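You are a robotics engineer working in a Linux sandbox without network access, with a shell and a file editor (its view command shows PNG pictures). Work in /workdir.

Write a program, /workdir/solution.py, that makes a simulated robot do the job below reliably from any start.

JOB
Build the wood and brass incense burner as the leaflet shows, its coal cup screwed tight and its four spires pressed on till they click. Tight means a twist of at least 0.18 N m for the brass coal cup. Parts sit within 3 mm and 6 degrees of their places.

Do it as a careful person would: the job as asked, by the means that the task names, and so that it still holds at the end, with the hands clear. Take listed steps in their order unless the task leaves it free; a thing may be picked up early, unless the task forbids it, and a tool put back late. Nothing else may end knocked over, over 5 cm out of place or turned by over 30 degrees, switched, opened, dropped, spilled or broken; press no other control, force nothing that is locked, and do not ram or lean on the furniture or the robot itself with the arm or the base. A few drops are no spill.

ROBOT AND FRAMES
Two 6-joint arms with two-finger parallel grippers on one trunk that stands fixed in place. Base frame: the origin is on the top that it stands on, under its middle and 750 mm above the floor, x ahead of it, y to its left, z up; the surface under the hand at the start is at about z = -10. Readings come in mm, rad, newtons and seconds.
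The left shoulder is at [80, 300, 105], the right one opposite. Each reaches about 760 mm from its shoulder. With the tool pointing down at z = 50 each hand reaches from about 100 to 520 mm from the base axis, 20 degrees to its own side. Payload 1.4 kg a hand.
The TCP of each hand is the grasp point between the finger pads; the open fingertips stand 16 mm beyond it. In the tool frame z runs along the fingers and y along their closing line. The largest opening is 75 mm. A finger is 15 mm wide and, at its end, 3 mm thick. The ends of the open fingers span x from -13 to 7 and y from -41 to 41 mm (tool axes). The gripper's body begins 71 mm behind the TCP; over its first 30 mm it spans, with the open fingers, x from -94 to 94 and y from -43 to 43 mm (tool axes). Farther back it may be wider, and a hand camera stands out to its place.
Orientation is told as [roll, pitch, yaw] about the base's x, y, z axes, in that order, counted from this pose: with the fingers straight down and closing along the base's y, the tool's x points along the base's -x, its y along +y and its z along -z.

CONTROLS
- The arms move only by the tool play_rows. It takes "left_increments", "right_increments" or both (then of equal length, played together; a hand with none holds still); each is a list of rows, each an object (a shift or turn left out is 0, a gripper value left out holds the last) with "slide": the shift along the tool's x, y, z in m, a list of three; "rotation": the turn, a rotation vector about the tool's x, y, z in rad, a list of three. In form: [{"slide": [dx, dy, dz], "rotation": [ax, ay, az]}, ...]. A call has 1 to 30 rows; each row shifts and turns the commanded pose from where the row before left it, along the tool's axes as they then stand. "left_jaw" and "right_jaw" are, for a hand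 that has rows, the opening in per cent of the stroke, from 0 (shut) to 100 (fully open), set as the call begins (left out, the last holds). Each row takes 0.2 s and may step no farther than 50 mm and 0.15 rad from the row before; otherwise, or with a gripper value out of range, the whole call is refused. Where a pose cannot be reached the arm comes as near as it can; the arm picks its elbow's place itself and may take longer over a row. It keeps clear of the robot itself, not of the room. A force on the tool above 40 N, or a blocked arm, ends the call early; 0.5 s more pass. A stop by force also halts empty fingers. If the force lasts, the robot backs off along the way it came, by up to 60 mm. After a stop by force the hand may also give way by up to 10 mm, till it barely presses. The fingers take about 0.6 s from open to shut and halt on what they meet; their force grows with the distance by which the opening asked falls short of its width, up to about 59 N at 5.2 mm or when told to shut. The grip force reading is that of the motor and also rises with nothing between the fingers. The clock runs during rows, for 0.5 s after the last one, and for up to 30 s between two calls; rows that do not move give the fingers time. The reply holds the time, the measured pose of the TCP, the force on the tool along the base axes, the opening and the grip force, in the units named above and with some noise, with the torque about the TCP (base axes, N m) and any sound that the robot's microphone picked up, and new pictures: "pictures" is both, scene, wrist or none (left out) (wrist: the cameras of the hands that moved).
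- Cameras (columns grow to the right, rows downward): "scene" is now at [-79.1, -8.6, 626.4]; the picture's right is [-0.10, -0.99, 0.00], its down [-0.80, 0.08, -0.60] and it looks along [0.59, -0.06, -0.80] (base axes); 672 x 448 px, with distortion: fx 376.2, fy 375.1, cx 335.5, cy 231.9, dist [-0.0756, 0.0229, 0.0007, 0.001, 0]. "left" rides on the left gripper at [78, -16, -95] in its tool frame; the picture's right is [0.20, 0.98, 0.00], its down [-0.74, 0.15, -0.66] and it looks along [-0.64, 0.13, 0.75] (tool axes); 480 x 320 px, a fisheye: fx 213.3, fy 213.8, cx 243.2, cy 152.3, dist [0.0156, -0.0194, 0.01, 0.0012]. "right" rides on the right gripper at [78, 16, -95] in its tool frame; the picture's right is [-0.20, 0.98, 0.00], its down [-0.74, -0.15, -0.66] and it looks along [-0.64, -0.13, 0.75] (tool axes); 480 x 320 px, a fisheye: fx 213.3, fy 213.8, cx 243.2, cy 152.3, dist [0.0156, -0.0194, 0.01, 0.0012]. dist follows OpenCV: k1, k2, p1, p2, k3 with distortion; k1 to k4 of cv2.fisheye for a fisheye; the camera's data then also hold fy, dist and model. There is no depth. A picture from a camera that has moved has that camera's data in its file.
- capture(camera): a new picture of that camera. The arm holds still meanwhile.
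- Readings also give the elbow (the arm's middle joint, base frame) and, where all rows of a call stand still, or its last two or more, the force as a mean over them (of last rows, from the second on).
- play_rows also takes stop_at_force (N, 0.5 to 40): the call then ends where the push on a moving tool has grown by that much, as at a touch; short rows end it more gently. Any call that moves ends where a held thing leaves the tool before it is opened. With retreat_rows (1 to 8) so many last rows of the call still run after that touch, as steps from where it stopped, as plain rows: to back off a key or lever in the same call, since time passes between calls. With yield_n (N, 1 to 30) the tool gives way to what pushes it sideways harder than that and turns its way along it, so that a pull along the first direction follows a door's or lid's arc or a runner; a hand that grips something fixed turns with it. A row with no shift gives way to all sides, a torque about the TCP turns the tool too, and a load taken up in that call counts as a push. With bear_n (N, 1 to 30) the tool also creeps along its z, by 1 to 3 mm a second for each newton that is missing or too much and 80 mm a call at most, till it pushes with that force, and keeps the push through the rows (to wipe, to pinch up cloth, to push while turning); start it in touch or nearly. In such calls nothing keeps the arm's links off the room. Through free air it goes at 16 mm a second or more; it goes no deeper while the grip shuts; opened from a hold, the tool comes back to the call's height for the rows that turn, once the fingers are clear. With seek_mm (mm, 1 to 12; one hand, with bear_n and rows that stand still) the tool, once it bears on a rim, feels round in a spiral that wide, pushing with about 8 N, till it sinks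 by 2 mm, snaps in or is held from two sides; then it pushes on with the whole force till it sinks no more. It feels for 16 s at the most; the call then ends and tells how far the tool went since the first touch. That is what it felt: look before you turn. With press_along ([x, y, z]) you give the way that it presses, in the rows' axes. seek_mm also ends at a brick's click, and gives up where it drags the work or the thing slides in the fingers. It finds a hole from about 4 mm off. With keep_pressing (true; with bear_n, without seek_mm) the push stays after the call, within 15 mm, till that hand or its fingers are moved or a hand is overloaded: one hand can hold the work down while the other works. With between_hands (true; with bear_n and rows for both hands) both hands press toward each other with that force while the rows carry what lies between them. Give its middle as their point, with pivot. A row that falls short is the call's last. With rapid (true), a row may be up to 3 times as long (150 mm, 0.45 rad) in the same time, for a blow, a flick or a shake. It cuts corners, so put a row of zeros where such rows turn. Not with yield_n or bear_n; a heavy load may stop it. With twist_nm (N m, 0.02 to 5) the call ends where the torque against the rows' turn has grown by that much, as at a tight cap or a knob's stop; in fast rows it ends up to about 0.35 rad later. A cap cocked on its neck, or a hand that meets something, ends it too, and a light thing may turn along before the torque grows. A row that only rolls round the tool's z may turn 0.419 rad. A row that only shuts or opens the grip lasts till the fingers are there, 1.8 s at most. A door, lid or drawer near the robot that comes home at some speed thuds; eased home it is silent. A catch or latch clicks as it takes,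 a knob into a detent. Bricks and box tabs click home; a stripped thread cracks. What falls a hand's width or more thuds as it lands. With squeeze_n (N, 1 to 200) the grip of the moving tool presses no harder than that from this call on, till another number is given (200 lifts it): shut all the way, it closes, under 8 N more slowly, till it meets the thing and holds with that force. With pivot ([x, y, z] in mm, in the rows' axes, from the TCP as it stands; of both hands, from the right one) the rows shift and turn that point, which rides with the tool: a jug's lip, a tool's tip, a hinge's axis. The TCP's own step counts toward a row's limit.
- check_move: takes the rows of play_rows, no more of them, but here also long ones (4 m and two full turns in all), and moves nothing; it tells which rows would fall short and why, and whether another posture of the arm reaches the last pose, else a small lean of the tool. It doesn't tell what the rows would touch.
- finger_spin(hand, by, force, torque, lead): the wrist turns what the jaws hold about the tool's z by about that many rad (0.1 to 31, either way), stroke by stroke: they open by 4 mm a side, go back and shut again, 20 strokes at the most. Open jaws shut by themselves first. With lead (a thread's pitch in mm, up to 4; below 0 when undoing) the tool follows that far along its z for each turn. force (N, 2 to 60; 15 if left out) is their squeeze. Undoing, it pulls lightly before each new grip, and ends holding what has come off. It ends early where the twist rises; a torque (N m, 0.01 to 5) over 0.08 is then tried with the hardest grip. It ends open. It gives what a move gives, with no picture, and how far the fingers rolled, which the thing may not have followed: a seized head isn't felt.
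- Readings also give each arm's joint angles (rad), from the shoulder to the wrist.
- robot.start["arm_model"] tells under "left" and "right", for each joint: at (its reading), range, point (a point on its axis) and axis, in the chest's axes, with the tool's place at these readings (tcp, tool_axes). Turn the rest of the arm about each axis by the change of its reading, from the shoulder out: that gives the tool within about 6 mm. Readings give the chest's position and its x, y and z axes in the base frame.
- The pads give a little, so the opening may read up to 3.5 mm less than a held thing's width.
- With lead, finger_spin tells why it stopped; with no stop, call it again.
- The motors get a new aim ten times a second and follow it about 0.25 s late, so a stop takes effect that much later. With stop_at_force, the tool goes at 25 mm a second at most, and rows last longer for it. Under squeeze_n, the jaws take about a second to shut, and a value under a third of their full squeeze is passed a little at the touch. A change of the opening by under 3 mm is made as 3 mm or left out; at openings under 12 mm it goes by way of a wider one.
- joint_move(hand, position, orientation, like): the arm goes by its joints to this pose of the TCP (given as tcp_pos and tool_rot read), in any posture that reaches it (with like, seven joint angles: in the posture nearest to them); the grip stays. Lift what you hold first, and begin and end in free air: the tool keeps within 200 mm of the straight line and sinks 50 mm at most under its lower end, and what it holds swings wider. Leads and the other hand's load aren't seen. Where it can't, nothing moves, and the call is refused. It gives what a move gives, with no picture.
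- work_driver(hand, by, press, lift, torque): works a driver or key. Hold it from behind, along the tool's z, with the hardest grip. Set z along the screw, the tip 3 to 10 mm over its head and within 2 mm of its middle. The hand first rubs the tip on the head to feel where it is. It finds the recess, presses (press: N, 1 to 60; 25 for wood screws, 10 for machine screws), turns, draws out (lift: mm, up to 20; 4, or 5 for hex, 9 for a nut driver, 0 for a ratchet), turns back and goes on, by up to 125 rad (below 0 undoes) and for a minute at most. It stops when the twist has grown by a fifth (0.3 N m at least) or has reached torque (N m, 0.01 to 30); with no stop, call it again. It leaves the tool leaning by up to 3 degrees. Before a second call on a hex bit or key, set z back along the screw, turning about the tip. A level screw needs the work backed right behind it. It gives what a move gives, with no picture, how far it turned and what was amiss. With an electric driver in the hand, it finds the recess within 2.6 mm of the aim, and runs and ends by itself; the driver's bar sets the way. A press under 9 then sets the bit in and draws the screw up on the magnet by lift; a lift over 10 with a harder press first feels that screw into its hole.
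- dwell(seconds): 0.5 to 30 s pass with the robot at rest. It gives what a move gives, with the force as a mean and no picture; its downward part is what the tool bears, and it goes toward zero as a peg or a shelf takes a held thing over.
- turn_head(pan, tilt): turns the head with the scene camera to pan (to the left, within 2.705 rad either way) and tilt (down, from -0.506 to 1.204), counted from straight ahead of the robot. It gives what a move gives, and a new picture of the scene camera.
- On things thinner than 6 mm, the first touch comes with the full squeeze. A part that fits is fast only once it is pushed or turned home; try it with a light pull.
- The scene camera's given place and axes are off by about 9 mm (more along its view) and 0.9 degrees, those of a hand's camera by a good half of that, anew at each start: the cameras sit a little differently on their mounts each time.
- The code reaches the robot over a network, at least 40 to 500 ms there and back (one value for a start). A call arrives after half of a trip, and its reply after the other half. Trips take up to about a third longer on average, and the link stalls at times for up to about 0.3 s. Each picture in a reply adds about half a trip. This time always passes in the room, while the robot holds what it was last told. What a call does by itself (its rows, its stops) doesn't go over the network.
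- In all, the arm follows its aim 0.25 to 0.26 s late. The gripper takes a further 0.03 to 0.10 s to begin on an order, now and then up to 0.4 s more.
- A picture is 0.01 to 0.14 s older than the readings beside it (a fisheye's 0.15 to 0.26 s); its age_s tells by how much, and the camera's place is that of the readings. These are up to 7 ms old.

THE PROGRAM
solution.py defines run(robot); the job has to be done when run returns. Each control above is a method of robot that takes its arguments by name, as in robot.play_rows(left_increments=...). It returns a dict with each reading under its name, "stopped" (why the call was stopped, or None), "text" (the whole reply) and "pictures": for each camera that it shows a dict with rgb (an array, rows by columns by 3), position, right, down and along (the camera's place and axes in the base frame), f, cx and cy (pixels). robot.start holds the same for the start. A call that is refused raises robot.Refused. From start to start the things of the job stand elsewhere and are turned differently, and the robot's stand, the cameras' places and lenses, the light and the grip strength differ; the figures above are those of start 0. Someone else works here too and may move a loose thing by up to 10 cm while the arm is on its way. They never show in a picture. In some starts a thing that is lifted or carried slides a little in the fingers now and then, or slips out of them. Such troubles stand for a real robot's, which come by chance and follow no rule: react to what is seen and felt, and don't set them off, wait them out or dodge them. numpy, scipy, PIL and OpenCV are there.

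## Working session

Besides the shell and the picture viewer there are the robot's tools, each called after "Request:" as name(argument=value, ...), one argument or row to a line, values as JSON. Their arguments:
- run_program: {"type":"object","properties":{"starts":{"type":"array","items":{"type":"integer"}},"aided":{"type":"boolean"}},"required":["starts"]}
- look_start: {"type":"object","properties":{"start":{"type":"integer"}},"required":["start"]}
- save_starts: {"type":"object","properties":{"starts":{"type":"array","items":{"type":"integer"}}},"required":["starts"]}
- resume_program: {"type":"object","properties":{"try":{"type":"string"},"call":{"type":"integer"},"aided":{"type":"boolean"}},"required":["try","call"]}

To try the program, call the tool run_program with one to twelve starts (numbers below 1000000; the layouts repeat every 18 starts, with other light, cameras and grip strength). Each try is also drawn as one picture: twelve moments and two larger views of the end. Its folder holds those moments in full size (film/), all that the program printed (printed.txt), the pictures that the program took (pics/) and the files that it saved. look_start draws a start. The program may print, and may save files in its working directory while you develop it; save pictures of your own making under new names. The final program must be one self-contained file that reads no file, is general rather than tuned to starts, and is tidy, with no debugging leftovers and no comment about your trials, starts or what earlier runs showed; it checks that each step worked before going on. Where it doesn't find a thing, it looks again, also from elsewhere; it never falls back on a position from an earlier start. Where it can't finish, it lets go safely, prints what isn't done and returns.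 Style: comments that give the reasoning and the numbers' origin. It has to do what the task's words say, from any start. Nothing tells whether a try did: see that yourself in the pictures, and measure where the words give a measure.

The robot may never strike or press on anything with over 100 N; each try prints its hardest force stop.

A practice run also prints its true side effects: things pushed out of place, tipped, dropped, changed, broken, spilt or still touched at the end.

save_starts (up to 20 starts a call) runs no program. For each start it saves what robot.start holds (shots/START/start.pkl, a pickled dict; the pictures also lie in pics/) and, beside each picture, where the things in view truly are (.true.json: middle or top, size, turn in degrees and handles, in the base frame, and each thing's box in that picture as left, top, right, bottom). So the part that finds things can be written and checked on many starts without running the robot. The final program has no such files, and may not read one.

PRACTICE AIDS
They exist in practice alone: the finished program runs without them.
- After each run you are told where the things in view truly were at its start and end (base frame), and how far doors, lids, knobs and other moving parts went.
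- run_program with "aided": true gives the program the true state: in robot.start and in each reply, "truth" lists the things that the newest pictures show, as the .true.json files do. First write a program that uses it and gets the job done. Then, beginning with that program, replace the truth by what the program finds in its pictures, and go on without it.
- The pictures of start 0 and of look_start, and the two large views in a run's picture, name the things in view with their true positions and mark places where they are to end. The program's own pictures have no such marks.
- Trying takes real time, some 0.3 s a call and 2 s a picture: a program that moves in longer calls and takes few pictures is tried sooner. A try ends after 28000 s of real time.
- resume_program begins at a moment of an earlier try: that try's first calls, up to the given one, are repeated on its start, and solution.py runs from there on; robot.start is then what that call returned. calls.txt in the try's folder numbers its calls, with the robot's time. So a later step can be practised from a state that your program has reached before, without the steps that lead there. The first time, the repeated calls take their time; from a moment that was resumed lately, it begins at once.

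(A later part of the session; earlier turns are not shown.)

Request:
run_program(
  starts=[36,37,41,42,43,45,46,47,48,50,52,53],
)

```text
start 36: the program ran to its end; ended at 344 s after 238 calls; force stops 0; side effects: none; picture: runs/027_start36/film.png
truly, at the start (base frame, mm): incense burner foot middle [413.0, -102.0, 69.0], turned -170.0 degrees; turned pillar middle [277.0, 87.0, 45.0], turned -111.0 degrees; turned pillar middle [258.0, 39.0, 45.0], turned -111.0 degrees; turned pillar middle [229.0, 106.0, 45.0], turned -111.0 degrees; turned pillar middle [210.0, 58.0, 45.0], turned -111.0 degrees; red middle spindle middle [366.0, 84.0, 25.0], turned -139.0 degrees; incense burner head middle [461.0, -376.0, 21.0], turned 179.0 degrees; pierced brass dome middle [296.0, -210.0, 18.0], turned -116.0 degrees; brass coal cup middle [469.0, -571.0, 20.0], turned -158.0 degrees; brass corner spire middle [430.0, 195.0, 1.0], turned 36.0 degrees; brass corner spire middle [381.0, 141.0, 1.0], turned -1.0 degrees; brass corner spire middle [352.0, 25.0, 1.0], turned 36.0 degrees; brass corner spire middle [261.0, -52.0, 1.0], turned -51.0 degrees; pillar holder middle [244.0, 73.0, 3.0], turned -111.0 degrees; leaflet middle [639.0, -33.0, 126.0], turned -94.0 degrees; tin of brass polish middle [703.0, -534.0, 7.0], turned -75.0 degrees
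truly, at the end (base frame, mm): incense burner foot middle [415.0, -111.0, 69.0], turned -170.0 degrees; turned pillar middle [440.0, -77.0, 79.0], turned -125.0 degrees; turned pillar middle [289.0, 23.0, 16.0], turned -121.0 degrees; turned pillar middle [390.0, -146.0, 79.0], turned -125.0 degrees; turned pillar middle [450.0, -135.0, 79.0], turned 160.0 degrees; red middle spindle middle [415.0, -112.0, 79.0], turned 140.0 degrees; incense burner head middle [461.0, -376.0, 21.0], turned 179.0 degrees; pierced brass dome middle [296.0, -210.0, 18.0], turned -116.0 degrees; brass coal cup middle [469.0, -571.0, 20.0], turned -158.0 degrees; brass corner spire middle [430.0, 195.0, 1.0], turned 36.0 degrees; brass corner spire middle [381.0, 141.0, 1.0], turned -1.0 degrees; brass corner spire middle [352.0, 25.0, 1.0], turned 36.0 degrees; brass corner spire middle [261.0, -52.0, 1.0], turned -51.0 degrees
Taking it up anew: the pillar is not where it was.
Taking it up anew: the pillar is not where it was.
Taking it up anew: the pillar is not where it was.
Taking it up anew: no hand can bring the pillar to its place.
Taking it up anew: no hand can bring the pillar to its place.
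Taking it up anew: no hand can bring the pillar to its place.
Taking it up anew: no hand can bring the pillar to its place.
Taking it up anew: no hand can bring the pillar to its place.
Taking it up anew: no hand can bring the pillar to its place.
Taking it up anew: no hand can bring the pillar to its place.
Taking it up anew: no hand can bring the pillar to its place.
Taking it up anew: no hand can bring the pillar to its place.
Taking it up anew: no hand can bring the pillar to its place.
Taking it up anew: no hand can bring the pillar to its place.
Taking it up anew: no hand can bring the pillar to its place.
Taking it up anew: no hand can bring the pillar to its place.
Taking it up anew: no hand can bring the pillar to its place.
Taking it up anew: no hand can bring the pillar to its place.
Taking it up anew: no hand can bring the pillar to its place.
Taking it up anew: no hand can bring the pillar to its place.
Taking it up anew: no hand can bring the pillar to its place.
Taking it up anew: no hand can bring the pillar to its place.
Taking it up anew: no hand can bring the pillar to its place.
Taking it up anew: no hand can bring the pillar to its place.
Taking it up anew: no hand can bring the pillar to its place.
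FAILURE the pillar cannot be fitted

start 37: the program ran to its end; ended at 1801 s after 1169 calls; force stops 0; side effects: none; picture: runs/027_start37/film.png
truly, at the start (base frame, mm): incense burner foot middle [307.0, -35.0, 70.0], turned 91.0 degrees; turned pillar middle [306.0, 137.0, 47.0], turned -78.0 degrees; turned pillar middle [317.0, 86.0, 47.0], turned -78.0 degrees; turned pillar middle [255.0, 126.0, 47.0], turned -78.0 degrees; turned pillar middle [266.0, 75.0, 47.0], turned -78.0 degrees; red middle spindle middle [104.0, 71.0, 27.0], turned 111.0 degrees; incense burner head middle [442.0, -320.0, 23.0], turned -3.0 degrees; pierced brass dome middle [493.0, -525.0, 20.0], turned -141.0 degrees; brass coal cup middle [266.0, -187.0, 22.0], turned -79.0 degrees; brass corner spire middle [454.0, -11.0, 3.0], turned 112.0 degrees; brass corner spire middle [445.0, 286.0, 3.0], turned 168.0 degrees; brass corner spire middle [412.0, 60.0, 3.0], turned 70.0 degrees; brass corner spire middle [476.0, 75.0, 3.0], turned 28.0 degrees; leaflet middle [625.0, 195.0, 128.0], turned -90.0 degrees; pillar holder middle [286.0, 106.0, 5.0], turned -78.0 degrees; tin of brass polish middle [723.0, -473.0, 9.0], turned -75.0 degrees
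truly, at the end (base frame, mm): incense burner foot middle [423.0, -316.0, 70.0], turned -142.0 degrees; turned pillar middle [419.0, -358.0, 81.0], turned 68.0 degrees; turned pillar middle [428.0, -273.0, 81.0], turned -140.0 degrees; turned pillar middle [209.0, -27.0, 4.0], turned 55.0 degrees; turned pillar middle [614.0, -243.0, 4.0], turned -25.0 degrees; red middle spindle middle [423.0, -315.0, 81.0], turned -168.0 degrees; incense burner head middle [424.0, -315.0, 141.0], turned 128.0 degrees; pierced brass dome middle [493.0, -525.0, 20.0], turned -141.0 degrees; brass coal cup middle [423.0, -316.0, 162.0], turned -8.0 degrees; brass corner spire middle [233.0, -73.0, 2.0], turned 135.0 degrees; brass corner spire middle [477.0, -119.0, 2.0], turned -119.0 degrees; brass corner spire middle [350.0, -307.0, 177.0], turned 9.0 degrees; brass corner spire middle [433.0, -242.0, 179.0], turned -101.0 degrees
Taking it up anew: the left arm stopped: stopped in row 6 (left hand): the held thing left the tool; the commanded pose is now the measured one.
Taking it up anew: the foot is not where it was.
Taking it up anew: the left arm stopped: stopped in row 22 (left hand): the arm was blocked; the commanded pose is now the measured one.
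Taking it up anew: the left hand met something on its way.
Taking it up anew: the spire is not where it was.
Taking it up anew: the spire is not where it was.
Taking it up anew: the foot is not where it was.
Taking it up anew: the spire is not where it was.
Taking it up anew: the spire is not where it was.
Taking it up anew: the foot is not where it was.
FAILURE the spire cannot be found

start 41: the program ran to its end; ended at 263 s after 228 calls; force stops 0; side effects: mab pillar1 is still touched; picture: runs/027_start41/film.png
truly, at the start (base frame, mm): incense burner foot middle [309.0, -65.0, 66.0], turned -129.0 degrees; turned pillar middle [226.0, 139.0, 43.0], turned -66.0 degrees; turned pillar middle [248.0, 91.0, 43.0], turned -66.0 degrees; turned pillar middle [179.0, 117.0, 43.0], turned -66.0 degrees; turned pillar middle [200.0, 70.0, 43.0], turned -66.0 degrees; red middle spindle middle [252.0, 284.0, 23.0], turned 23.0 degrees; incense burner head middle [346.0, -288.0, 19.0], turned 13.0 degrees; pierced brass dome middle [507.0, -284.0, 16.0], turned 36.0 degrees; brass coal cup middle [182.0, -256.0, 18.0], turned 21.0 degrees; brass corner spire middle [535.0, 65.0, -2.0], turned -160.0 degrees; brass corner spire middle [211.0, 390.0, -2.0], turned 166.0 degrees; brass corner spire middle [484.0, 72.0, -2.0], turned 14.0 degrees; brass corner spire middle [507.0, 214.0, -2.0], turned -47.0 degrees; pillar holder middle [213.0, 104.0, 1.0], turned -66.0 degrees; leaflet middle [680.0, 108.0, 123.0], turned -91.0 degrees; tin of brass polish middle [714.0, -445.0, 5.0], turned -77.0 degrees
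truly, at the end (base frame, mm): incense burner foot middle [321.0, -208.0, 66.0], turned -127.0 degrees; turned pillar middle [226.0, 138.0, 43.0], turned -66.0 degrees; turned pillar middle [355.0, 300.0, 469.0], turned -164.0 degrees; turned pillar middle [179.0, 117.0, 43.0], turned -66.0 degrees; turned pillar middle [362.0, -202.0, 77.0], turned -141.0 degrees; red middle spindle middle [321.0, -209.0, 77.0], turned 83.0 degrees; incense burner head middle [358.0, -335.0, 19.0], turned 23.0 degrees; pierced brass dome middle [507.0, -284.0, 16.0], turned 36.0 degrees; brass coal cup middle [182.0, -256.0, 18.0], turned 21.0 degrees; brass corner spire middle [535.0, 65.0, -2.0], turned -160.0 degrees; brass corner spire middle [211.0, 390.0, -2.0], turned 166.0 degrees; brass corner spire middle [484.0, 72.0, -2.0], turned 14.0 degrees; brass corner spire middle [507.0, 214.0, -2.0], turned -47.0 degrees
Taking it up anew: the left hand met something on its way.
Taking it up anew: the left hand met something on its way.
Taking it up anew: the pillar cannot reach its place as it is held.
Taking it up anew: the pillar cannot reach its place as it is held.
Taking it up anew: the pillar cannot reach its place as it is held.
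Taking it up anew: the pillar cannot reach its place as it is held.
Taking it up anew: the pillar cannot reach its place as it is held.
Taking it up anew: the pillar cannot reach its place as it is held.
Taking it up anew: the pillar cannot reach its place as it is held.
Taking it up anew: the pillar cannot reach its place as it is held.
Taking it up anew: the pillar cannot reach its place as it is held.
Taking it up anew: the pillar cannot reach its place as it is held.
Taking it up anew: the pillar cannot reach its place as it is held.
Taking it up anew: the pillar cannot reach its place as it is held.
Taking it up anew: the pillar cannot reach its place as it is held.
Taking it up anew: the pillar cannot reach its place as it is held.
Taking it up anew: the pillar cannot reach its place as it is held.
Taking it up anew: the pillar cannot reach its place as it is held.
Taking it up anew: the pillar cannot reach its place as it is held.
Taking it up anew: the pillar cannot reach its place as it is held.
Taking it up anew: the pillar cannot reach its place as it is held.
Taking it up anew: the pillar cannot reach its place as it is held.
Taking it up anew: the pillar cannot reach its place as it is held.
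Taking it up anew: the pillar cannot reach its place as it is held.
Taking it up anew: the pillar cannot reach its place as it is held.
Taking it up anew: the pillar cannot reach its place as it is held.
Taking it up anew: the pillar cannot reach its place as it is held.
FAILURE the pillar cannot be fitted

start 42: the program ran to its end; ended at 298 s after 170 calls; force stops 0; side effects: mab pillar2 is still touched; picture: runs/027_start42/film.png
truly, at the start (base frame, mm): incense burner foot middle [202.0, -214.0, 69.0], turned 9.0 degrees; turned pillar middle [285.0, -26.0, 46.0], turned -126.0 degrees; turned pillar middle [255.0, -68.0, 46.0], turned -126.0 degrees; turned pillar middle [243.0, 5.0, 46.0], turned -126.0 degrees; turned pillar middle [213.0, -37.0, 46.0], turned -126.0 degrees; red middle spindle middle [244.0, 178.0, 26.0], turned 57.0 degrees; incense burner head middle [219.0, -447.0, 22.0], turned 48.0 degrees; pierced brass dome middle [388.0, -369.0, 19.0], turned 91.0 degrees; brass coal cup middle [378.0, -598.0, 21.0], turned -150.0 degrees; brass corner spire middle [395.0, 8.0, 2.0], turned -96.0 degrees; brass corner spire middle [351.0, -289.0, 2.0], turned 31.0 degrees; brass corner spire middle [365.0, -193.0, 2.0], turned 103.0 degrees; brass corner spire middle [52.0, 80.0, 2.0], turned -15.0 degrees; pillar holder middle [249.0, -31.0, 4.0], turned -126.0 degrees; leaflet middle [654.0, -87.0, 127.0], turned -100.0 degrees; black cake of wool middle [665.0, 624.0, 24.0], turned -93.0 degrees
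truly, at the end (base frame, mm): incense burner foot middle [159.0, -281.0, 69.0], turned 1.0 degrees; turned pillar middle [172.0, -411.0, 3.0], turned -44.0 degrees; turned pillar middle [402.0, -112.0, 3.0], turned -11.0 degrees; turned pillar middle [377.0, -298.0, 439.0], turned 61.0 degrees; turned pillar middle [213.0, -37.0, 46.0], turned -126.0 degrees; red middle spindle middle [159.0, -281.0, 80.0], turned -27.0 degrees; incense burner head middle [219.0, -447.0, 22.0], turned 47.0 degrees; pierced brass dome middle [388.0, -369.0, 19.0], turned 91.0 degrees; brass coal cup middle [378.0, -598.0, 21.0], turned -150.0 degrees; brass corner spire middle [395.0, 8.0, 2.0], turned -96.0 degrees; brass corner spire middle [351.0, -289.0, 2.0], turned 31.0 degrees; brass corner spire middle [365.0, -193.0, 2.0], turned 103.0 degrees; brass corner spire middle [52.0, 80.0, 2.0], turned -15.0 degrees
Taking it up anew: the pillar is not where it was.
Taking it up anew: the right arm stopped: row 8 (row 8: the arm would meet the robot's body; short by 5.0 mm and 0.0 rad).
Taking it up anew: the pillar cannot reach its place as it is held.
Taking it up anew: the pillar cannot reach its place as it is held.
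Taking it up anew: the pillar cannot reach its place as it is held.
Taking it up anew: the pillar cannot reach its place as it is held.
Taking it up anew: the pillar cannot reach its place as it is held.
Taking it up anew: the pillar cannot reach its place as it is held.
Taking it up anew: the pillar cannot reach its place as it is held.
Taking it up anew: the pillar cannot reach its place as it is held.
Taking it up anew: the pillar cannot reach its place as it is held.
Taking it up anew: the pillar cannot reach its place as it is held.
Taking it up anew: the pillar cannot reach its place as it is held.
Taking it up anew: the pillar cannot reach its place as it is held.
Taking it up anew: the pillar cannot reach its place as it is held.
Taking it up anew: the pillar cannot reach its place as it is held.
Taking it up anew: the pillar cannot reach its place as it is held.
Taking it up anew: the pillar cannot reach its place as it is held.
Taking it up anew: the pillar cannot reach its place as it is held.
Taking it up anew: the pillar cannot reach its place as it is held.
Taking it up anew: the pillar cannot reach its place as it is held.
Taking it up anew: the pillar cannot reach its place as it is held.
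Taking it up anew: the pillar cannot reach its place as it is held.
Taking it up anew: the pillar cannot reach its place as it is held.
Taking it up anew: the pillar cannot reach its place as it is held.
Taking it up anew: the pillar cannot reach its place as it is held.
Taking it up anew: the pillar cannot reach its place as it is held.
FAILURE the pillar cannot be fitted

start 43: the program ran to its end; ended at 2054 s after 1126 calls; force stops 0; side effects: none; picture: runs/027_start43/film.png
truly, at the start (base frame, mm): incense burner foot middle [309.0, -425.0, 69.0], turned -23.0 degrees; turned pillar middle [241.0, 85.0, 46.0], turned -63.0 degrees; turned pillar middle [264.0, 38.0, 46.0], turned -63.0 degrees; turned pillar middle [195.0, 61.0, 46.0], turned -63.0 degrees; turned pillar middle [218.0, 15.0, 46.0], turned -63.0 degrees; red middle spindle middle [154.0, -85.0, 26.0], turned -151.0 degrees; incense burner head middle [304.0, -158.0, 22.0], turned 137.0 degrees; pierced brass dome middle [48.0, -482.0, 19.0], turned -51.0 degrees; brass coal cup middle [135.0, -183.0, 21.0], turned 142.0 degrees; brass corner spire middle [400.0, 98.0, 2.0], turned 31.0 degrees; brass corner spire middle [60.0, -108.0, 2.0], turned -82.0 degrees; brass corner spire middle [345.0, 90.0, 2.0], turned 77.0 degrees; brass corner spire middle [71.0, 46.0, 2.0], turned -79.0 degrees; leaflet middle [569.0, -118.0, 127.0], turned -92.0 degrees; pillar holder middle [229.0, 50.0, 4.0], turned -63.0 degrees; tin of brass polish middle [563.0, -580.0, 8.0], turned -78.0 degrees
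truly, at the end (base frame, mm): incense burner foot middle [70.0, -570.0, 56.0], turned -165.0 degrees; turned pillar middle [52.0, -545.0, 26.0], turned -74.0 degrees; turned pillar middle [68.0, -602.0, 25.0], turned -74.0 degrees; turned pillar middle [51.0, -545.0, 85.0], turned -74.0 degrees; turned pillar middle [68.0, -602.0, 85.0], turned 106.0 degrees; red middle spindle middle [60.0, -573.0, 56.0], turned -73.0 degrees; incense burner head middle [2.0, -590.0, 55.0], turned -92.0 degrees; pierced brass dome middle [48.0, -482.0, 19.0], turned -51.0 degrees; brass coal cup middle [-18.0, -596.0, 55.0], turned 108.0 degrees; brass corner spire middle [400.0, 98.0, 2.0], turned 31.0 degrees; brass corner spire middle [234.0, -114.0, 1.0], turned 179.0 degrees; brass corner spire middle [345.0, 90.0, 2.0], turned 77.0 degrees; brass corner spire middle [71.0, 46.0, 2.0], turned -79.0 degrees
Taking it up anew: the spindle is not where it was.
Taking it up anew: the coal cup is not where it was.
Taking it up anew: the left arm stopped: row 3 (row 3: the arm would meet the other arm; short by 6.0 mm and 0.0 rad).
Taking it up anew: the left arm stopped: row 4 (row 4: the arm would meet the other arm; short by 7.0 mm and 0.0 rad).
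Taking it up anew: the left arm stopped: row 3 (row 3: the arm would meet the other arm; short by 5.0 mm and 0.0 rad).
Taking it up anew: the coal cup does not come tight.
Taking it up anew: the coal cup is not where it was.
Taking it up anew: the foot is not where it was.
Taking it up anew: the foot is not where it was.
FAILURE the foot cannot be found

start 45: the program ran to its end; ended at 1135 s after 731 calls; force stops 0; side effects: none; picture: runs/027_start45/film.png
truly, at the start (base frame, mm): incense burner foot middle [376.0, 10.0, 75.0], turned -66.0 degrees; turned pillar middle [117.0, 88.0, 52.0], turned -40.0 degrees; turned pillar middle [157.0, 55.0, 52.0], turned -40.0 degrees; turned pillar middle [84.0, 48.0, 52.0], turned -40.0 degrees; turned pillar middle [124.0, 15.0, 52.0], turned -40.0 degrees; red middle spindle middle [176.0, 314.0, 32.0], turned -116.0 degrees; incense burner head middle [548.0, -158.0, 28.0], turned 101.0 degrees; pierced brass dome middle [325.0, -165.0, 25.0], turned -109.0 degrees; brass coal cup middle [323.0, -345.0, 27.0], turned 158.0 degrees; brass corner spire middle [270.0, 82.0, 7.0], turned -108.0 degrees; brass corner spire middle [259.0, 211.0, 7.0], turned -43.0 degrees; brass corner spire middle [242.0, -94.0, 7.0], turned 175.0 degrees; brass corner spire middle [199.0, -17.0, 7.0], turned -164.0 degrees; leaflet middle [480.0, 261.0, 132.0], turned -43.0 degrees; pillar holder middle [121.0, 51.0, 10.0], turned -40.0 degrees
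truly, at the end (base frame, mm): incense burner foot middle [337.0, 300.0, 75.0], turned -53.0 degrees; turned pillar middle [298.0, 402.0, 9.0], turned 92.0 degrees; turned pillar middle [379.0, 296.0, 86.0], turned 30.0 degrees; turned pillar middle [211.0, 302.0, 8.0], turned -68.0 degrees; turned pillar middle [332.0, 258.0, 86.0], turned -23.0 degrees; red middle spindle middle [337.0, 301.0, 86.0], turned -168.0 degrees; incense burner head middle [336.0, 301.0, 146.0], turned 130.0 degrees; pierced brass dome middle [325.0, -165.0, 25.0], turned -109.0 degrees; brass coal cup middle [325.0, 89.0, 27.0], turned 177.0 degrees; brass corner spire middle [215.0, 103.0, 7.0], turned 160.0 degrees; brass corner spire middle [262.0, 338.0, 7.0], turned 103.0 degrees; brass corner spire middle [242.0, -94.0, 7.0], turned 175.0 degrees; brass corner spire middle [199.0, -17.0, 7.0], turned -164.0 degrees; leaflet middle [539.0, 326.0, 132.0], turned -58.0 degrees
Taking it up anew: the coal cup does not come tight.
Taking it up anew: the coal cup is not where it was.
FAILURE the spindle cannot be found

start 46: the program ran to its end; ended at 1111 s after 733 calls; force stops 0; side effects: none; picture: runs/027_start46/film.png
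truly, at the start (base frame, mm): incense burner foot middle [402.0, 228.0, 68.0], turned 135.0 degrees; turned pillar middle [273.0, 467.0, 44.0], turned -87.0 degrees; turned pillar middle [276.0, 415.0, 44.0], turned -87.0 degrees; turned pillar middle [221.0, 464.0, 44.0], turned -87.0 degrees; turned pillar middle [224.0, 412.0, 44.0], turned -87.0 degrees; red middle spindle middle [407.0, 482.0, 24.0], turned 8.0 degrees; incense burner head middle [174.0, 49.0, 20.0], turned 141.0 degrees; pierced brass dome middle [474.0, -9.0, 17.0], turned -119.0 degrees; brass coal cup middle [216.0, -147.0, 19.0], turned 96.0 degrees; brass corner spire middle [265.0, 256.0, 0.0], turned -171.0 degrees; brass corner spire middle [112.0, 561.0, 0.0], turned -136.0 degrees; brass corner spire middle [495.0, 464.0, 0.0], turned 69.0 degrees; brass corner spire middle [244.0, 647.0, 0.0], turned -1.0 degrees; pillar holder middle [248.0, 440.0, 2.0], turned -87.0 degrees; tin of brass polish middle [698.0, -194.0, 6.0], turned -74.0 degrees
truly, at the end (base frame, mm): incense burner foot middle [476.0, 254.0, 68.0], turned 106.0 degrees; turned pillar middle [384.0, 323.0, 1.0], turned -67.0 degrees; turned pillar middle [555.0, 242.0, 2.0], turned -166.0 degrees; turned pillar middle [634.0, -91.0, 1.0], turned -52.0 degrees; turned pillar middle [333.0, 212.0, 1.0], turned -134.0 degrees; red middle spindle middle [476.0, 255.0, 78.0], turned -55.0 degrees; incense burner head middle [476.0, 255.0, 138.0], turned -112.0 degrees; pierced brass dome middle [474.0, -9.0, 17.0], turned -119.0 degrees; brass coal cup middle [403.0, 128.0, 19.0], turned 18.0 degrees; brass corner spire middle [265.0, 256.0, 0.0], turned -171.0 degrees; brass corner spire middle [495.0, 464.0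, 0.0], turned 69.0 degrees; brass corner spire middle [244.0, 647.0, 0.0], turned -1.0 degrees
Taking it up anew: the pillar does not sit right.
Taking it up anew: the pillar is not where it was.
Taking it up anew: the coal cup does not come tight.
Taking it up anew: the coal cup is not where it was.
FAILURE the spindle cannot be found

start 47: the program ran to its end; ended at 1039 s after 737 calls; force stops 0; side effects: none; picture: runs/027_start47/film.png
truly, at the start (base frame, mm): incense burner foot middle [330.0, -54.0, 69.0], turned -92.0 degrees; turned pillar middle [411.0, 221.0, 45.0], turned -95.0 degrees; turned pillar middle [407.0, 169.0, 45.0], turned -95.0 degrees; turned pillar middle [360.0, 226.0, 45.0], turned -95.0 degrees; turned pillar middle [355.0, 174.0, 45.0], turned -95.0 degrees; red middle spindle middle [405.0, 72.0, 25.0], turned 114.0 degrees; incense burner head middle [290.0, -259.0, 21.0], turned 165.0 degrees; pierced brass dome middle [424.0, -299.0, 18.0], turned 14.0 degrees; brass coal cup middle [556.0, -406.0, 20.0], turned 88.0 degrees; brass corner spire middle [504.0, 188.0, 1.0], turned 94.0 degrees; brass corner spire middle [133.0, 163.0, 1.0], turned 171.0 degrees; brass corner spire middle [191.0, 4.0, 1.0], turned -21.0 degrees; brass corner spire middle [459.0, 32.0, 1.0], turned 5.0 degrees; pillar holder middle [383.0, 197.0, 3.0], turned -95.0 degrees; tin of brass polish middle [679.0, -486.0, 7.0], turned -79.0 degrees; leaflet middle [685.0, 72.0, 126.0], turned -95.0 degrees
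truly, at the end (base frame, mm): incense burner foot middle [369.0, -37.0, 69.0], turned -85.0 degrees; turned pillar middle [353.0, 90.0, 2.0], turned -6.0 degrees; turned pillar middle [292.0, -200.0, 2.0], turned -110.0 degrees; turned pillar middle [561.0, -186.0, 2.0], turned -13.0 degrees; turned pillar middle [343.0, -326.0, 2.0], turned 11.0 degrees; red middle spindle middle [369.0, -36.0, 79.0], turned 66.0 degrees; incense burner head middle [370.0, -37.0, 139.0], turned -172.0 degrees; pierced brass dome middle [424.0, -299.0, 18.0], turned 14.0 degrees; brass coal cup middle [369.0, -37.0, 160.0], turned 85.0 degrees; brass corner spire middle [310.0, 8.0, 176.0], turned 141.0 degrees; brass corner spire middle [133.0, 163.0, 1.0], turned 171.0 degrees; brass corner spire middle [429.0, -82.0, 176.0], turned 158.0 degrees; brass corner spire middle [459.0, 32.0, 1.0], turned 5.0 degrees
e left arm stopped: row 1 (row 1: the arm would meet the robot's body; short by 7.0 mm and 0.087 rad).
Taking it up anew: the left arm stopped: row 1 (row 1: the arm would meet the robot's body; short by 6.0 mm and 0.07 rad).
Taking it up anew: the left arm stopped: row 1 (row 1: the arm would meet the robot's body; short by 9.0 mm and 0.07 rad).
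Taking it up anew: the left arm stopped: row 1 (row 1: the arm would meet the robot's body; short by 10.0 mm and 0.105 rad).
Taking it up anew: the left arm stopped: row 1 (row 1: the arm would meet the robot's body; short by 11.0 mm and 0.105 rad).
Taking it up anew: the left arm stopped: row 1 (row 1: the arm would meet the robot's body; short by 5.0 mm and 0.052 rad).
Taking it up anew: the left arm stopped: row 1 (row 1: the arm would meet the robot's body; short by 11.0 mm and 0.105 rad).
Taking it up anew: the left arm stopped: row 1 (row 1: the arm would meet the robot's body; short by 6.0 mm and 0.052 rad).
Taking it up anew: the left arm stopped: row 1 (row 1: the arm would meet the robot's body; short by 11.0 mm and 0.105 rad).
Taking it up anew: the left arm stopped: row 1 (row 1: the arm would meet the robot's body; short by 4.0 mm and 0.052 rad).
Taking it up anew: the left arm stopped: row 1 (row 1: the arm would meet the robot's body; short by 13.0 mm and 0.105 rad).
Taking it up anew: the left arm stopped: row 1 (row 1: the arm would meet the robot's body; short by 10.0 mm and 0.105 rad).
Taking it up anew: the left arm stopped: row 1 (row 1: the arm would meet the robot's body; short by 9.0 mm and 0.105 rad).
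Taking it up anew: the left arm stopped: row 1 (row 1: the arm would meet the robot's body; short by 11.0 mm and 0.105 rad).
Taking it up anew: the left arm stopped: row 1 (row 1: the arm would meet the robot's body; short by 13.0 mm and 0.105 rad).
Taking it up anew: the left arm stopped: row 1 (row 1: the arm would meet the robot's body; short by 5.0 mm and 0.035 rad).
Taking it up anew: the left arm stopped: row 1 (row 1: the arm would meet the robot's body; short by 6.0 mm and 0.052 rad).
Taking it up anew: the left arm stopped: row 1 (row 1: the arm would meet the robot's body; short by 6.0 mm and 0.052 rad).
Taking it up anew: the left arm stopped: row 1 (row 1: the arm would meet the robot's body; short by 5.0 mm and 0.052 rad).
Taking it up anew: the left arm stopped: row 1 (row 1: the arm would meet the robot's body; short by 5.0 mm and 0.052 rad).
FAILURE the spire cannot be fitted

start 48: the program ran to its end; ended at 884 s after 444 calls; force stops 0; side effects: none; picture: runs/027_start48/film.png
truly, at the start (base frame, mm): incense burner foot middle [323.0, -90.0, 69.0], turned -40.0 degrees; turned pillar middle [289.0, 120.0, 46.0], turned -75.0 degrees; turned pillar middle [303.0, 70.0, 46.0], turned -75.0 degrees; turned pillar middle [239.0, 107.0, 46.0], turned -75.0 degrees; turned pillar middle [252.0, 57.0, 46.0], turned -75.0 degrees; red middle spindle middle [542.0, 37.0, 26.0], turned 15.0 degrees; incense burner head middle [430.0, -285.0, 22.0], turned 104.0 degrees; pierced brass dome middle [210.0, -510.0, 19.0], turned 173.0 degrees; brass coal cup middle [298.0, -312.0, 21.0], turned -178.0 degrees; brass corner spire middle [198.0, 217.0, 1.0], turned 6.0 degrees; brass corner spire middle [221.0, 273.0, 1.0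], turned 111.0 degrees; brass corner spire middle [391.0, 25.0, 1.0], turned 142.0 degrees; brass corner spire middle [454.0, -74.0, 1.0], turned -132.0 degrees; pillar holder middle [271.0, 88.0, 4.0], turned -75.0 degrees; leaflet middle [702.0, -33.0, 127.0], turned -94.0 degrees; tin of brass polish middle [662.0, -574.0, 8.0], turned -82.0 degrees
truly, at the end (base frame, mm): incense burner foot middle [381.0, -228.0, 69.0], turned -52.0 degrees; turned pillar middle [377.0, -256.0, 57.0], turned 123.0 degrees; turned pillar middle [270.0, -182.0, 3.0], turned -114.0 degrees; turned pillar middle [245.0, -63.0, 3.0], turned 133.0 degrees; turned pillar middle [581.0, -243.0, 3.0], turned 173.0 degrees; red middle spindle middle [381.0, -228.0, 80.0], turned -63.0 degrees; incense burner head middle [378.0, -339.0, 46.0], turned 122.0 degrees; pierced brass dome middle [210.0, -510.0, 19.0], turned 173.0 degrees; brass coal cup middle [297.0, -311.0, 21.0], turned -179.0 degrees; brass corner spire middle [198.0, 217.0, 1.0], turned 6.0 degrees; brass corner spire middle [221.0, 273.0, 1.0], turned 111.0 degrees; brass corner spire middle [391.0, 25.0, 1.0], turned 142.0 degrees; brass corner spire middle [454.0, -74.0, 1.0], turned -132.0 degrees
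Taking it up anew: the head is not where it was.
Taking it up anew: the head is not where it was.
Taking it up anew: the head is not where it was.
FAILURE the head cannot be found

start 50: the program ran to its end; ended at 970 s after 652 calls; force stops 0; side effects: none; picture: runs/027_start50/film.png
truly, at the start (base frame, mm): incense burner foot middle [399.0, 91.0, 68.0], turned 2.0 degrees; turned pillar middle [250.0, 219.0, 45.0], turned -97.0 degrees; turned pillar middle [243.0, 168.0, 45.0], turned -97.0 degrees; turned pillar middle [198.0, 226.0, 45.0], turned -97.0 degrees; turned pillar middle [192.0, 174.0, 45.0], turned -97.0 degrees; red middle spindle middle [394.0, -47.0, 25.0], turned 172.0 degrees; incense burner head middle [260.0, -188.0, 21.0], turned 93.0 degrees; pierced brass dome middle [191.0, 12.0, 18.0], turned -178.0 degrees; brass coal cup middle [125.0, -199.0, 20.0], turned -115.0 degrees; brass corner spire middle [290.0, 59.0, 0.0], turned 104.0 degrees; brass corner spire middle [411.0, 246.0, 0.0], turned 90.0 degrees; brass corner spire middle [404.0, 379.0, 0.0], turned 145.0 degrees; brass corner spire middle [111.0, 181.0, 0.0], turned -123.0 degrees; pillar holder middle [221.0, 197.0, 3.0], turned -97.0 degrees; leaflet middle [638.0, 177.0, 125.0], turned -99.0 degrees; tin of brass polish middle [660.0, -398.0, 7.0], turned -81.0 degrees
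truly, at the end (base frame, mm): incense burner foot middle [520.0, 12.0, 68.0], turned -2.0 degrees; turned pillar middle [388.0, 219.0, 2.0], turned -87.0 degrees; turned pillar middle [315.0, -116.0, 2.0], turned 57.0 degrees; turned pillar middle [562.0, 117.0, 2.0], turned -174.0 degrees; turned pillar middle [498.0, 47.0, 80.0], turned 54.0 degrees; red middle spindle middle [520.0, 11.0, 79.0], turned 158.0 degrees; incense burner head middle [520.0, 11.0, 139.0], turned 63.0 degrees; pierced brass dome middle [191.0, 12.0, 18.0], turned -178.0 degrees; brass coal cup middle [343.0, -36.0, 20.0], turned -26.0 degrees; brass corner spire middle [292.0, 57.0, 0.0], turned 3.0 degrees; brass corner spire middle [412.0, 246.0, 0.0], turned 0.0 degrees; brass corner spire middle [404.0, 379.0, 0.0], turned 145.0 degrees; brass corner spire middle [111.0, 181.0, 0.0], turned -123.0 degrees
Taking it up anew: the pillar does not sit right.
Taking it up anew: the pillar is not where it was.
Taking it up anew: the pillar is not where it was.
Taking it up anew: the pillar does not go into its place.
Taking it up anew: the foot is not where it was.
Taking it up anew: the pillar does not sit right.
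Taking it up anew: the pillar is not where it was.
Taking it up anew: the left arm stopped: row 4 (row 4: the arm would meet the robot's body; short by 7.0 mm and 0.0 rad).
Taking it up anew: the left arm stopped: row 1 (row 1: the arm would meet the robot's body; short by 7.0 mm and 0.0 rad).
Taking it up anew: the left arm stopped: row 2 (row 2: the arm would meet the robot's body; short by 7.0 mm and 0.0 rad).
Taking it up anew: the foot is not where it was.
FAILURE the foot cannot be found

start 52: the program ran to its end; ended at 565 s after 357 calls; force stops 0; side effects: none; picture: runs/027_start52/film.png
truly, at the start (base frame, mm): incense burner foot middle [212.0, -26.0, 71.0], turned 105.0 degrees; turned pillar middle [293.0, 155.0, 48.0], turned -96.0 degrees; turned pillar middle [288.0, 103.0, 48.0], turned -96.0 degrees; turned pillar middle [242.0, 161.0, 48.0], turned -96.0 degrees; turned pillar middle [236.0, 109.0, 48.0], turned -96.0 degrees; red middle spindle middle [486.0, 29.0, 28.0], turned 23.0 degrees; incense burner head middle [365.0, -227.0, 24.0], turned -172.0 degrees; pierced brass dome middle [372.0, -86.0, 21.0], turned -49.0 degrees; brass coal cup middle [498.0, -182.0, 23.0], turned -129.0 degrees; brass corner spire middle [301.0, 307.0, 3.0], turned -144.0 degrees; brass corner spire middle [396.0, 99.0, 3.0], turned 118.0 degrees; brass corner spire middle [271.0, 400.0, 3.0], turned -114.0 degrees; brass corner spire middle [450.0, 100.0, 3.0], turned -150.0 degrees; pillar holder middle [265.0, 132.0, 6.0], turned -96.0 degrees; tin of brass polish middle [664.0, -529.0, 10.0], turned -83.0 degrees; leaflet middle [676.0, 13.0, 128.0], turned -94.0 degrees
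truly, at the end (base frame, mm): incense burner foot middle [175.0, -131.0, 71.0], turned 98.0 degrees; turned pillar middle [293.0, 155.0, 48.0], turned -96.0 degrees; turned pillar middle [208.0, -157.0, 82.0], turned -113.0 degrees; turned pillar middle [100.0, -179.0, 5.0], turned 9.0 degrees; turned pillar middle [200.0, -97.0, 82.0], turned -115.0 degrees; red middle spindle middle [174.0, -132.0, 82.0], turned -7.0 degrees; incense burner head middle [365.0, -227.0, 24.0], turned -172.0 degrees; pierced brass dome middle [372.0, -86.0, 21.0], turned -49.0 degrees; brass coal cup middle [498.0, -182.0, 23.0], turned -129.0 degrees; brass corner spire middle [301.0, 307.0, 3.0], turned -144.0 degrees; brass corner spire middle [396.0, 99.0, 3.0], turned 118.0 degrees; brass corner spire middle [271.0, 400.0, 3.0], turned -114.0 degrees; brass corner spire middle [450.0, 100.0, 3.0], turned -150.0 degrees
Taking it up anew: the right hand met something on its way.
Taking it up anew: the pillar does not go into its place.
Taking it up anew: the pillar is not where it was.
FAILURE the pillar cannot be found

start 53: the program ran to its end; ended at 3394 s after 2058 calls; force stops 0; side effects: mab pillar0 on the floor; mab pillar3 on the floor; picture: runs/027_start53/film.png
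truly, at the start (base frame, mm): incense burner foot middle [297.0, -208.0, 73.0], turned -71.0 degrees; turned pillar middle [238.0, 104.0, 50.0], turned -83.0 degrees; turned pillar middle [245.0, 52.0, 50.0], turned -83.0 degrees; turned pillar middle [186.0, 97.0, 50.0], turned -83.0 degrees; turned pillar middle [193.0, 46.0, 50.0], turned -83.0 degrees; red middle spindle middle [454.0, -124.0, 30.0], turned -35.0 degrees; incense burner head middle [382.0, -391.0, 26.0], turned -68.0 degrees; pierced brass dome middle [107.0, -117.0, 23.0], turned 35.0 degrees; brass coal cup middle [155.0, -542.0, 25.0], turned -77.0 degrees; brass corner spire middle [461.0, 73.0, 6.0], turned 91.0 degrees; brass corner spire middle [246.0, -54.0, 6.0], turned -131.0 degrees; brass corner spire middle [151.0, -41.0, 6.0], turned 79.0 degrees; brass corner spire middle [337.0, -73.0, 6.0], turned -13.0 degrees; pillar holder middle [215.0, 75.0, 8.0], turned -83.0 degrees; leaflet middle [600.0, -7.0, 131.0], turned -88.0 degrees; tin of brass polish middle [593.0, -599.0, 12.0], turned -80.0 degrees
truly, at the end (base frame, mm): incense burner foot middle [563.0, -246.0, 61.0], turned -85.0 degrees; turned pillar middle [173.0, -286.0, 41.0], turned 153.0 degrees; turned pillar middle [549.0, -217.0, 32.0], turned 94.0 degrees; red middle spindle middle [553.0, -247.0, 61.0], turned -87.0 degrees; incense burner head middle [493.0, -254.0, 61.0], turned 95.0 degrees; pierced brass dome middle [107.0, -117.0, 23.0], turned 35.0 degrees; brass coal cup middle [472.0, -255.0, 62.0], turned 88.0 degrees; brass corner spire middle [461.0, 73.0, 6.0], turned 91.0 degrees; brass corner spire middle [246.0, -54.0, 6.0], turned -131.0 degrees; brass corner spire middle [408.0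, -470.0, 15.0], turned 155.0 degrees; brass corner spire middle [330.0, -4.0, 5.0], turned 96.0 degrees
Taking it up anew: the pillar does not go into its place.
Taking it up anew: the pillar is not where it was.
Taking it up anew: the pillar does not go into its place.
Taking it up anew: the pillar cannot reach its place as it is held.
Taking it up anew: the pillar does not sit right.
Taking it up anew: the pillar is not where it was.
Taking it up anew: no hand can bring the pillar to its place.
Taking it up anew: the head is not where it was.
Taking it up anew: the foot is not where it was.
Taking it up anew: the coal cup does not come tight.
Taking it up anew: the coal cup is not where it was.
Taking it up anew: the coal cup does not go into its place.
Taking it up anew: the coal cup does not go into its place.
Taking it up anew: the coal cup does not come tight.
Taking it up anew: the coal cup is not where it was.
Taking it up anew: the foot is not where it was.
Taking it up anew: the spire is not where it was.
FAILURE the pillar cannot be found
```

```bash
cd /workdir && wc -l src/*.py dev/*.py dev/*.sh && cat dev/sm.sh dev/lg.sh dev/mk.sh dev/rs.sh && dev/sm.sh 027_start41 | head -120
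```

```text
   122 src/a_geometry.py
   199 src/b_shapes.py
   133 src/c_parts.py
   249 src/d_vision.py
   154 src/e_arm.py
   197 src/f_belief.py
   109 src/g_hand.py
   222 src/h_world.py
   154 src/i_search.py
   158 src/j_plan.py
   107 src/k_survey.py
   330 src/l_job.py
    52 dev/cal.py
    12 dev/cal_cup.py
    22 dev/cal_dome.py
    24 dev/cal_fing.py
    55 dev/cal_fing2.py
    41 dev/cal_foot.py
    23 dev/cal_head.py
    49 dev/cal_parts.py
    14 dev/cm.py
    24 dev/colstat.py
    12 dev/drift.py
    16 dev/e1.py
    29 dev/e2.py
    48 dev/e3.py
    42 dev/e4.py
    48 dev/e5.py
    26 dev/e6.py
    52 dev/e7.py
     6 dev/ed.py
    29 dev/err.py
    63 dev/fitlib.py
    15 dev/j.py
     6 dev/k.py
    11 dev/lagl.py
    67 dev/lib0.py
    22 dev/link0.py
     2 dev/m1.py
    18 dev/m2.py
     2 dev/m3.py
    14 dev/m4.py
     4 dev/m5.py
    15 dev/mont.py
     8 dev/off.py
     7 dev/ov.py
    14 dev/park.py
    14 dev/plot.py
     6 dev/replay.py
    17 dev/show.py
    14 dev/st.py
    52 dev/tdet.py
    18 dev/tmc.py
    14 dev/top.py
    46 dev/tplan.py
    11 dev/tq.py
   110 dev/wrap.py
     3 dev/lg.sh
     2 dev/mk.sh
     3 dev/rs.sh
    18 dev/sm.sh
     1 dev/tp.sh
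  3355 total
#!/bin/bash
# summary of runs: sm.sh 026
cd /workdir
for d in runs/$1*; do echo "== $d"; python3 - $d <<'PY'
import sys,re
o=[]
for l in open(sys.argv[1]+'/log.txt'):
    w=l.split()+["",""]
    if w[2]=='plan': o.append(f'|{w[0]} {w[3][:3]}{w[3][5:]} {w[4][0]}{w[5][:3]}'+('' if w[6]=='None' else 'T'))
    elif w[2]=='grasp': o.append(f't{float(w[6]):.0f}')
    elif w[2]=='lowered': o.append('h'+re.findall(r'-?[\d.]+',l.split('off')[1])[2])
    elif w[2] in('MISHAP','FAILURE'): o.append(f'\n  **{w[0]} '+' '.join(w[3:])[:110]+'**')
    elif w[2]=='!!': o.append('!'+re.sub(r"[{}']|heard': ",'',' '.join(w[3:]))[:25])
    elif w[2]=='hover': o.append('hover')
    elif w[2]=='END': o.append(l.strip())
print(*o)
PY
done
#!/bin/bash
# short log: lg.sh run from to
cd /workdir; awk -v a=${2:-0} -v b=${3:-99999} '$1>=a && $1<=b' runs/$1*/log.txt | grep -v -E "${4:-^[0-9]+ [0-9]+s (n|x|reach|left|right) }" | cut -c1-${5:-190}
#!/bin/bash
cd /workdir; cat src/*.py dev/wrap.py $1 > solution.py; python3 -m py_compile solution.py
#!/bin/bash
# rs.sh run call: build solution.py for resuming
cd /workdir; d=$(basename runs/$1*); cat src/*.py dev/wrap.py $3 | sed "s#runs/CK#runs/$d/ck_$2.pkl#" > solution.py; python3 -m py_compile solution.py; ls runs/$d/ck_$2.pkl
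== runs/027_start41
|11 spi l0.4 t30 h0.2 |55 pil2 r0.3 t32 h10.4 h0.3 |102 pil3 l0.1 t32 h16.8 h13.7 h11.8 
  **165 the left hand met something on its way  ** 
  **173 the left hand met something on its way  ** 
  **175 the pillar cannot reach its place as it is held  ** 
  **177 the pillar cannot reach its place as it is held  ** 
  **179 the pillar cannot reach its place as it is held  ** 
  **181 the pillar cannot reach its place as it is held  ** 
  **183 the pillar cannot reach its place as it is held  ** 
  **185 the pillar cannot reach its place as it is held  ** 
  **187 the pillar cannot reach its place as it is held  ** 
  **189 the pillar cannot reach its place as it is held  ** 
  **191 the pillar cannot reach its place as it is held  ** 
  **193 the pillar cannot reach its place as it is held  ** 
  **195 the pillar cannot reach its place as it is held  ** 
  **197 the pillar cannot reach its place as it is held  ** 
  **199 the pillar cannot reach its place as it is held  ** 
  **201 the pillar cannot reach its place as it is held  ** 
  **203 the pillar cannot reach its place as it is held  ** 
  **205 the pillar cannot reach its place as it is held  ** 
  **207 the pillar cannot reach its place as it is held  ** 
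  **209 the pillar cannot reach its place as it is held  ** 
  **211 the pillar cannot reach its place as it is held  ** 
  **213 the pillar cannot reach its place as it is held  ** 
  **215 the pillar cannot reach its place as it is held  ** 
  **217 the pillar cannot reach its place as it is held  ** 
  **219 the pillar cannot reach its place as it is held  ** 
  **221 the pillar cannot reach its place as it is held  ** 
  **223 the pillar cannot reach its place as it is held  ** 
  **225 the pillar cannot be fitted  ** 228 263s END cpu 29.52
```

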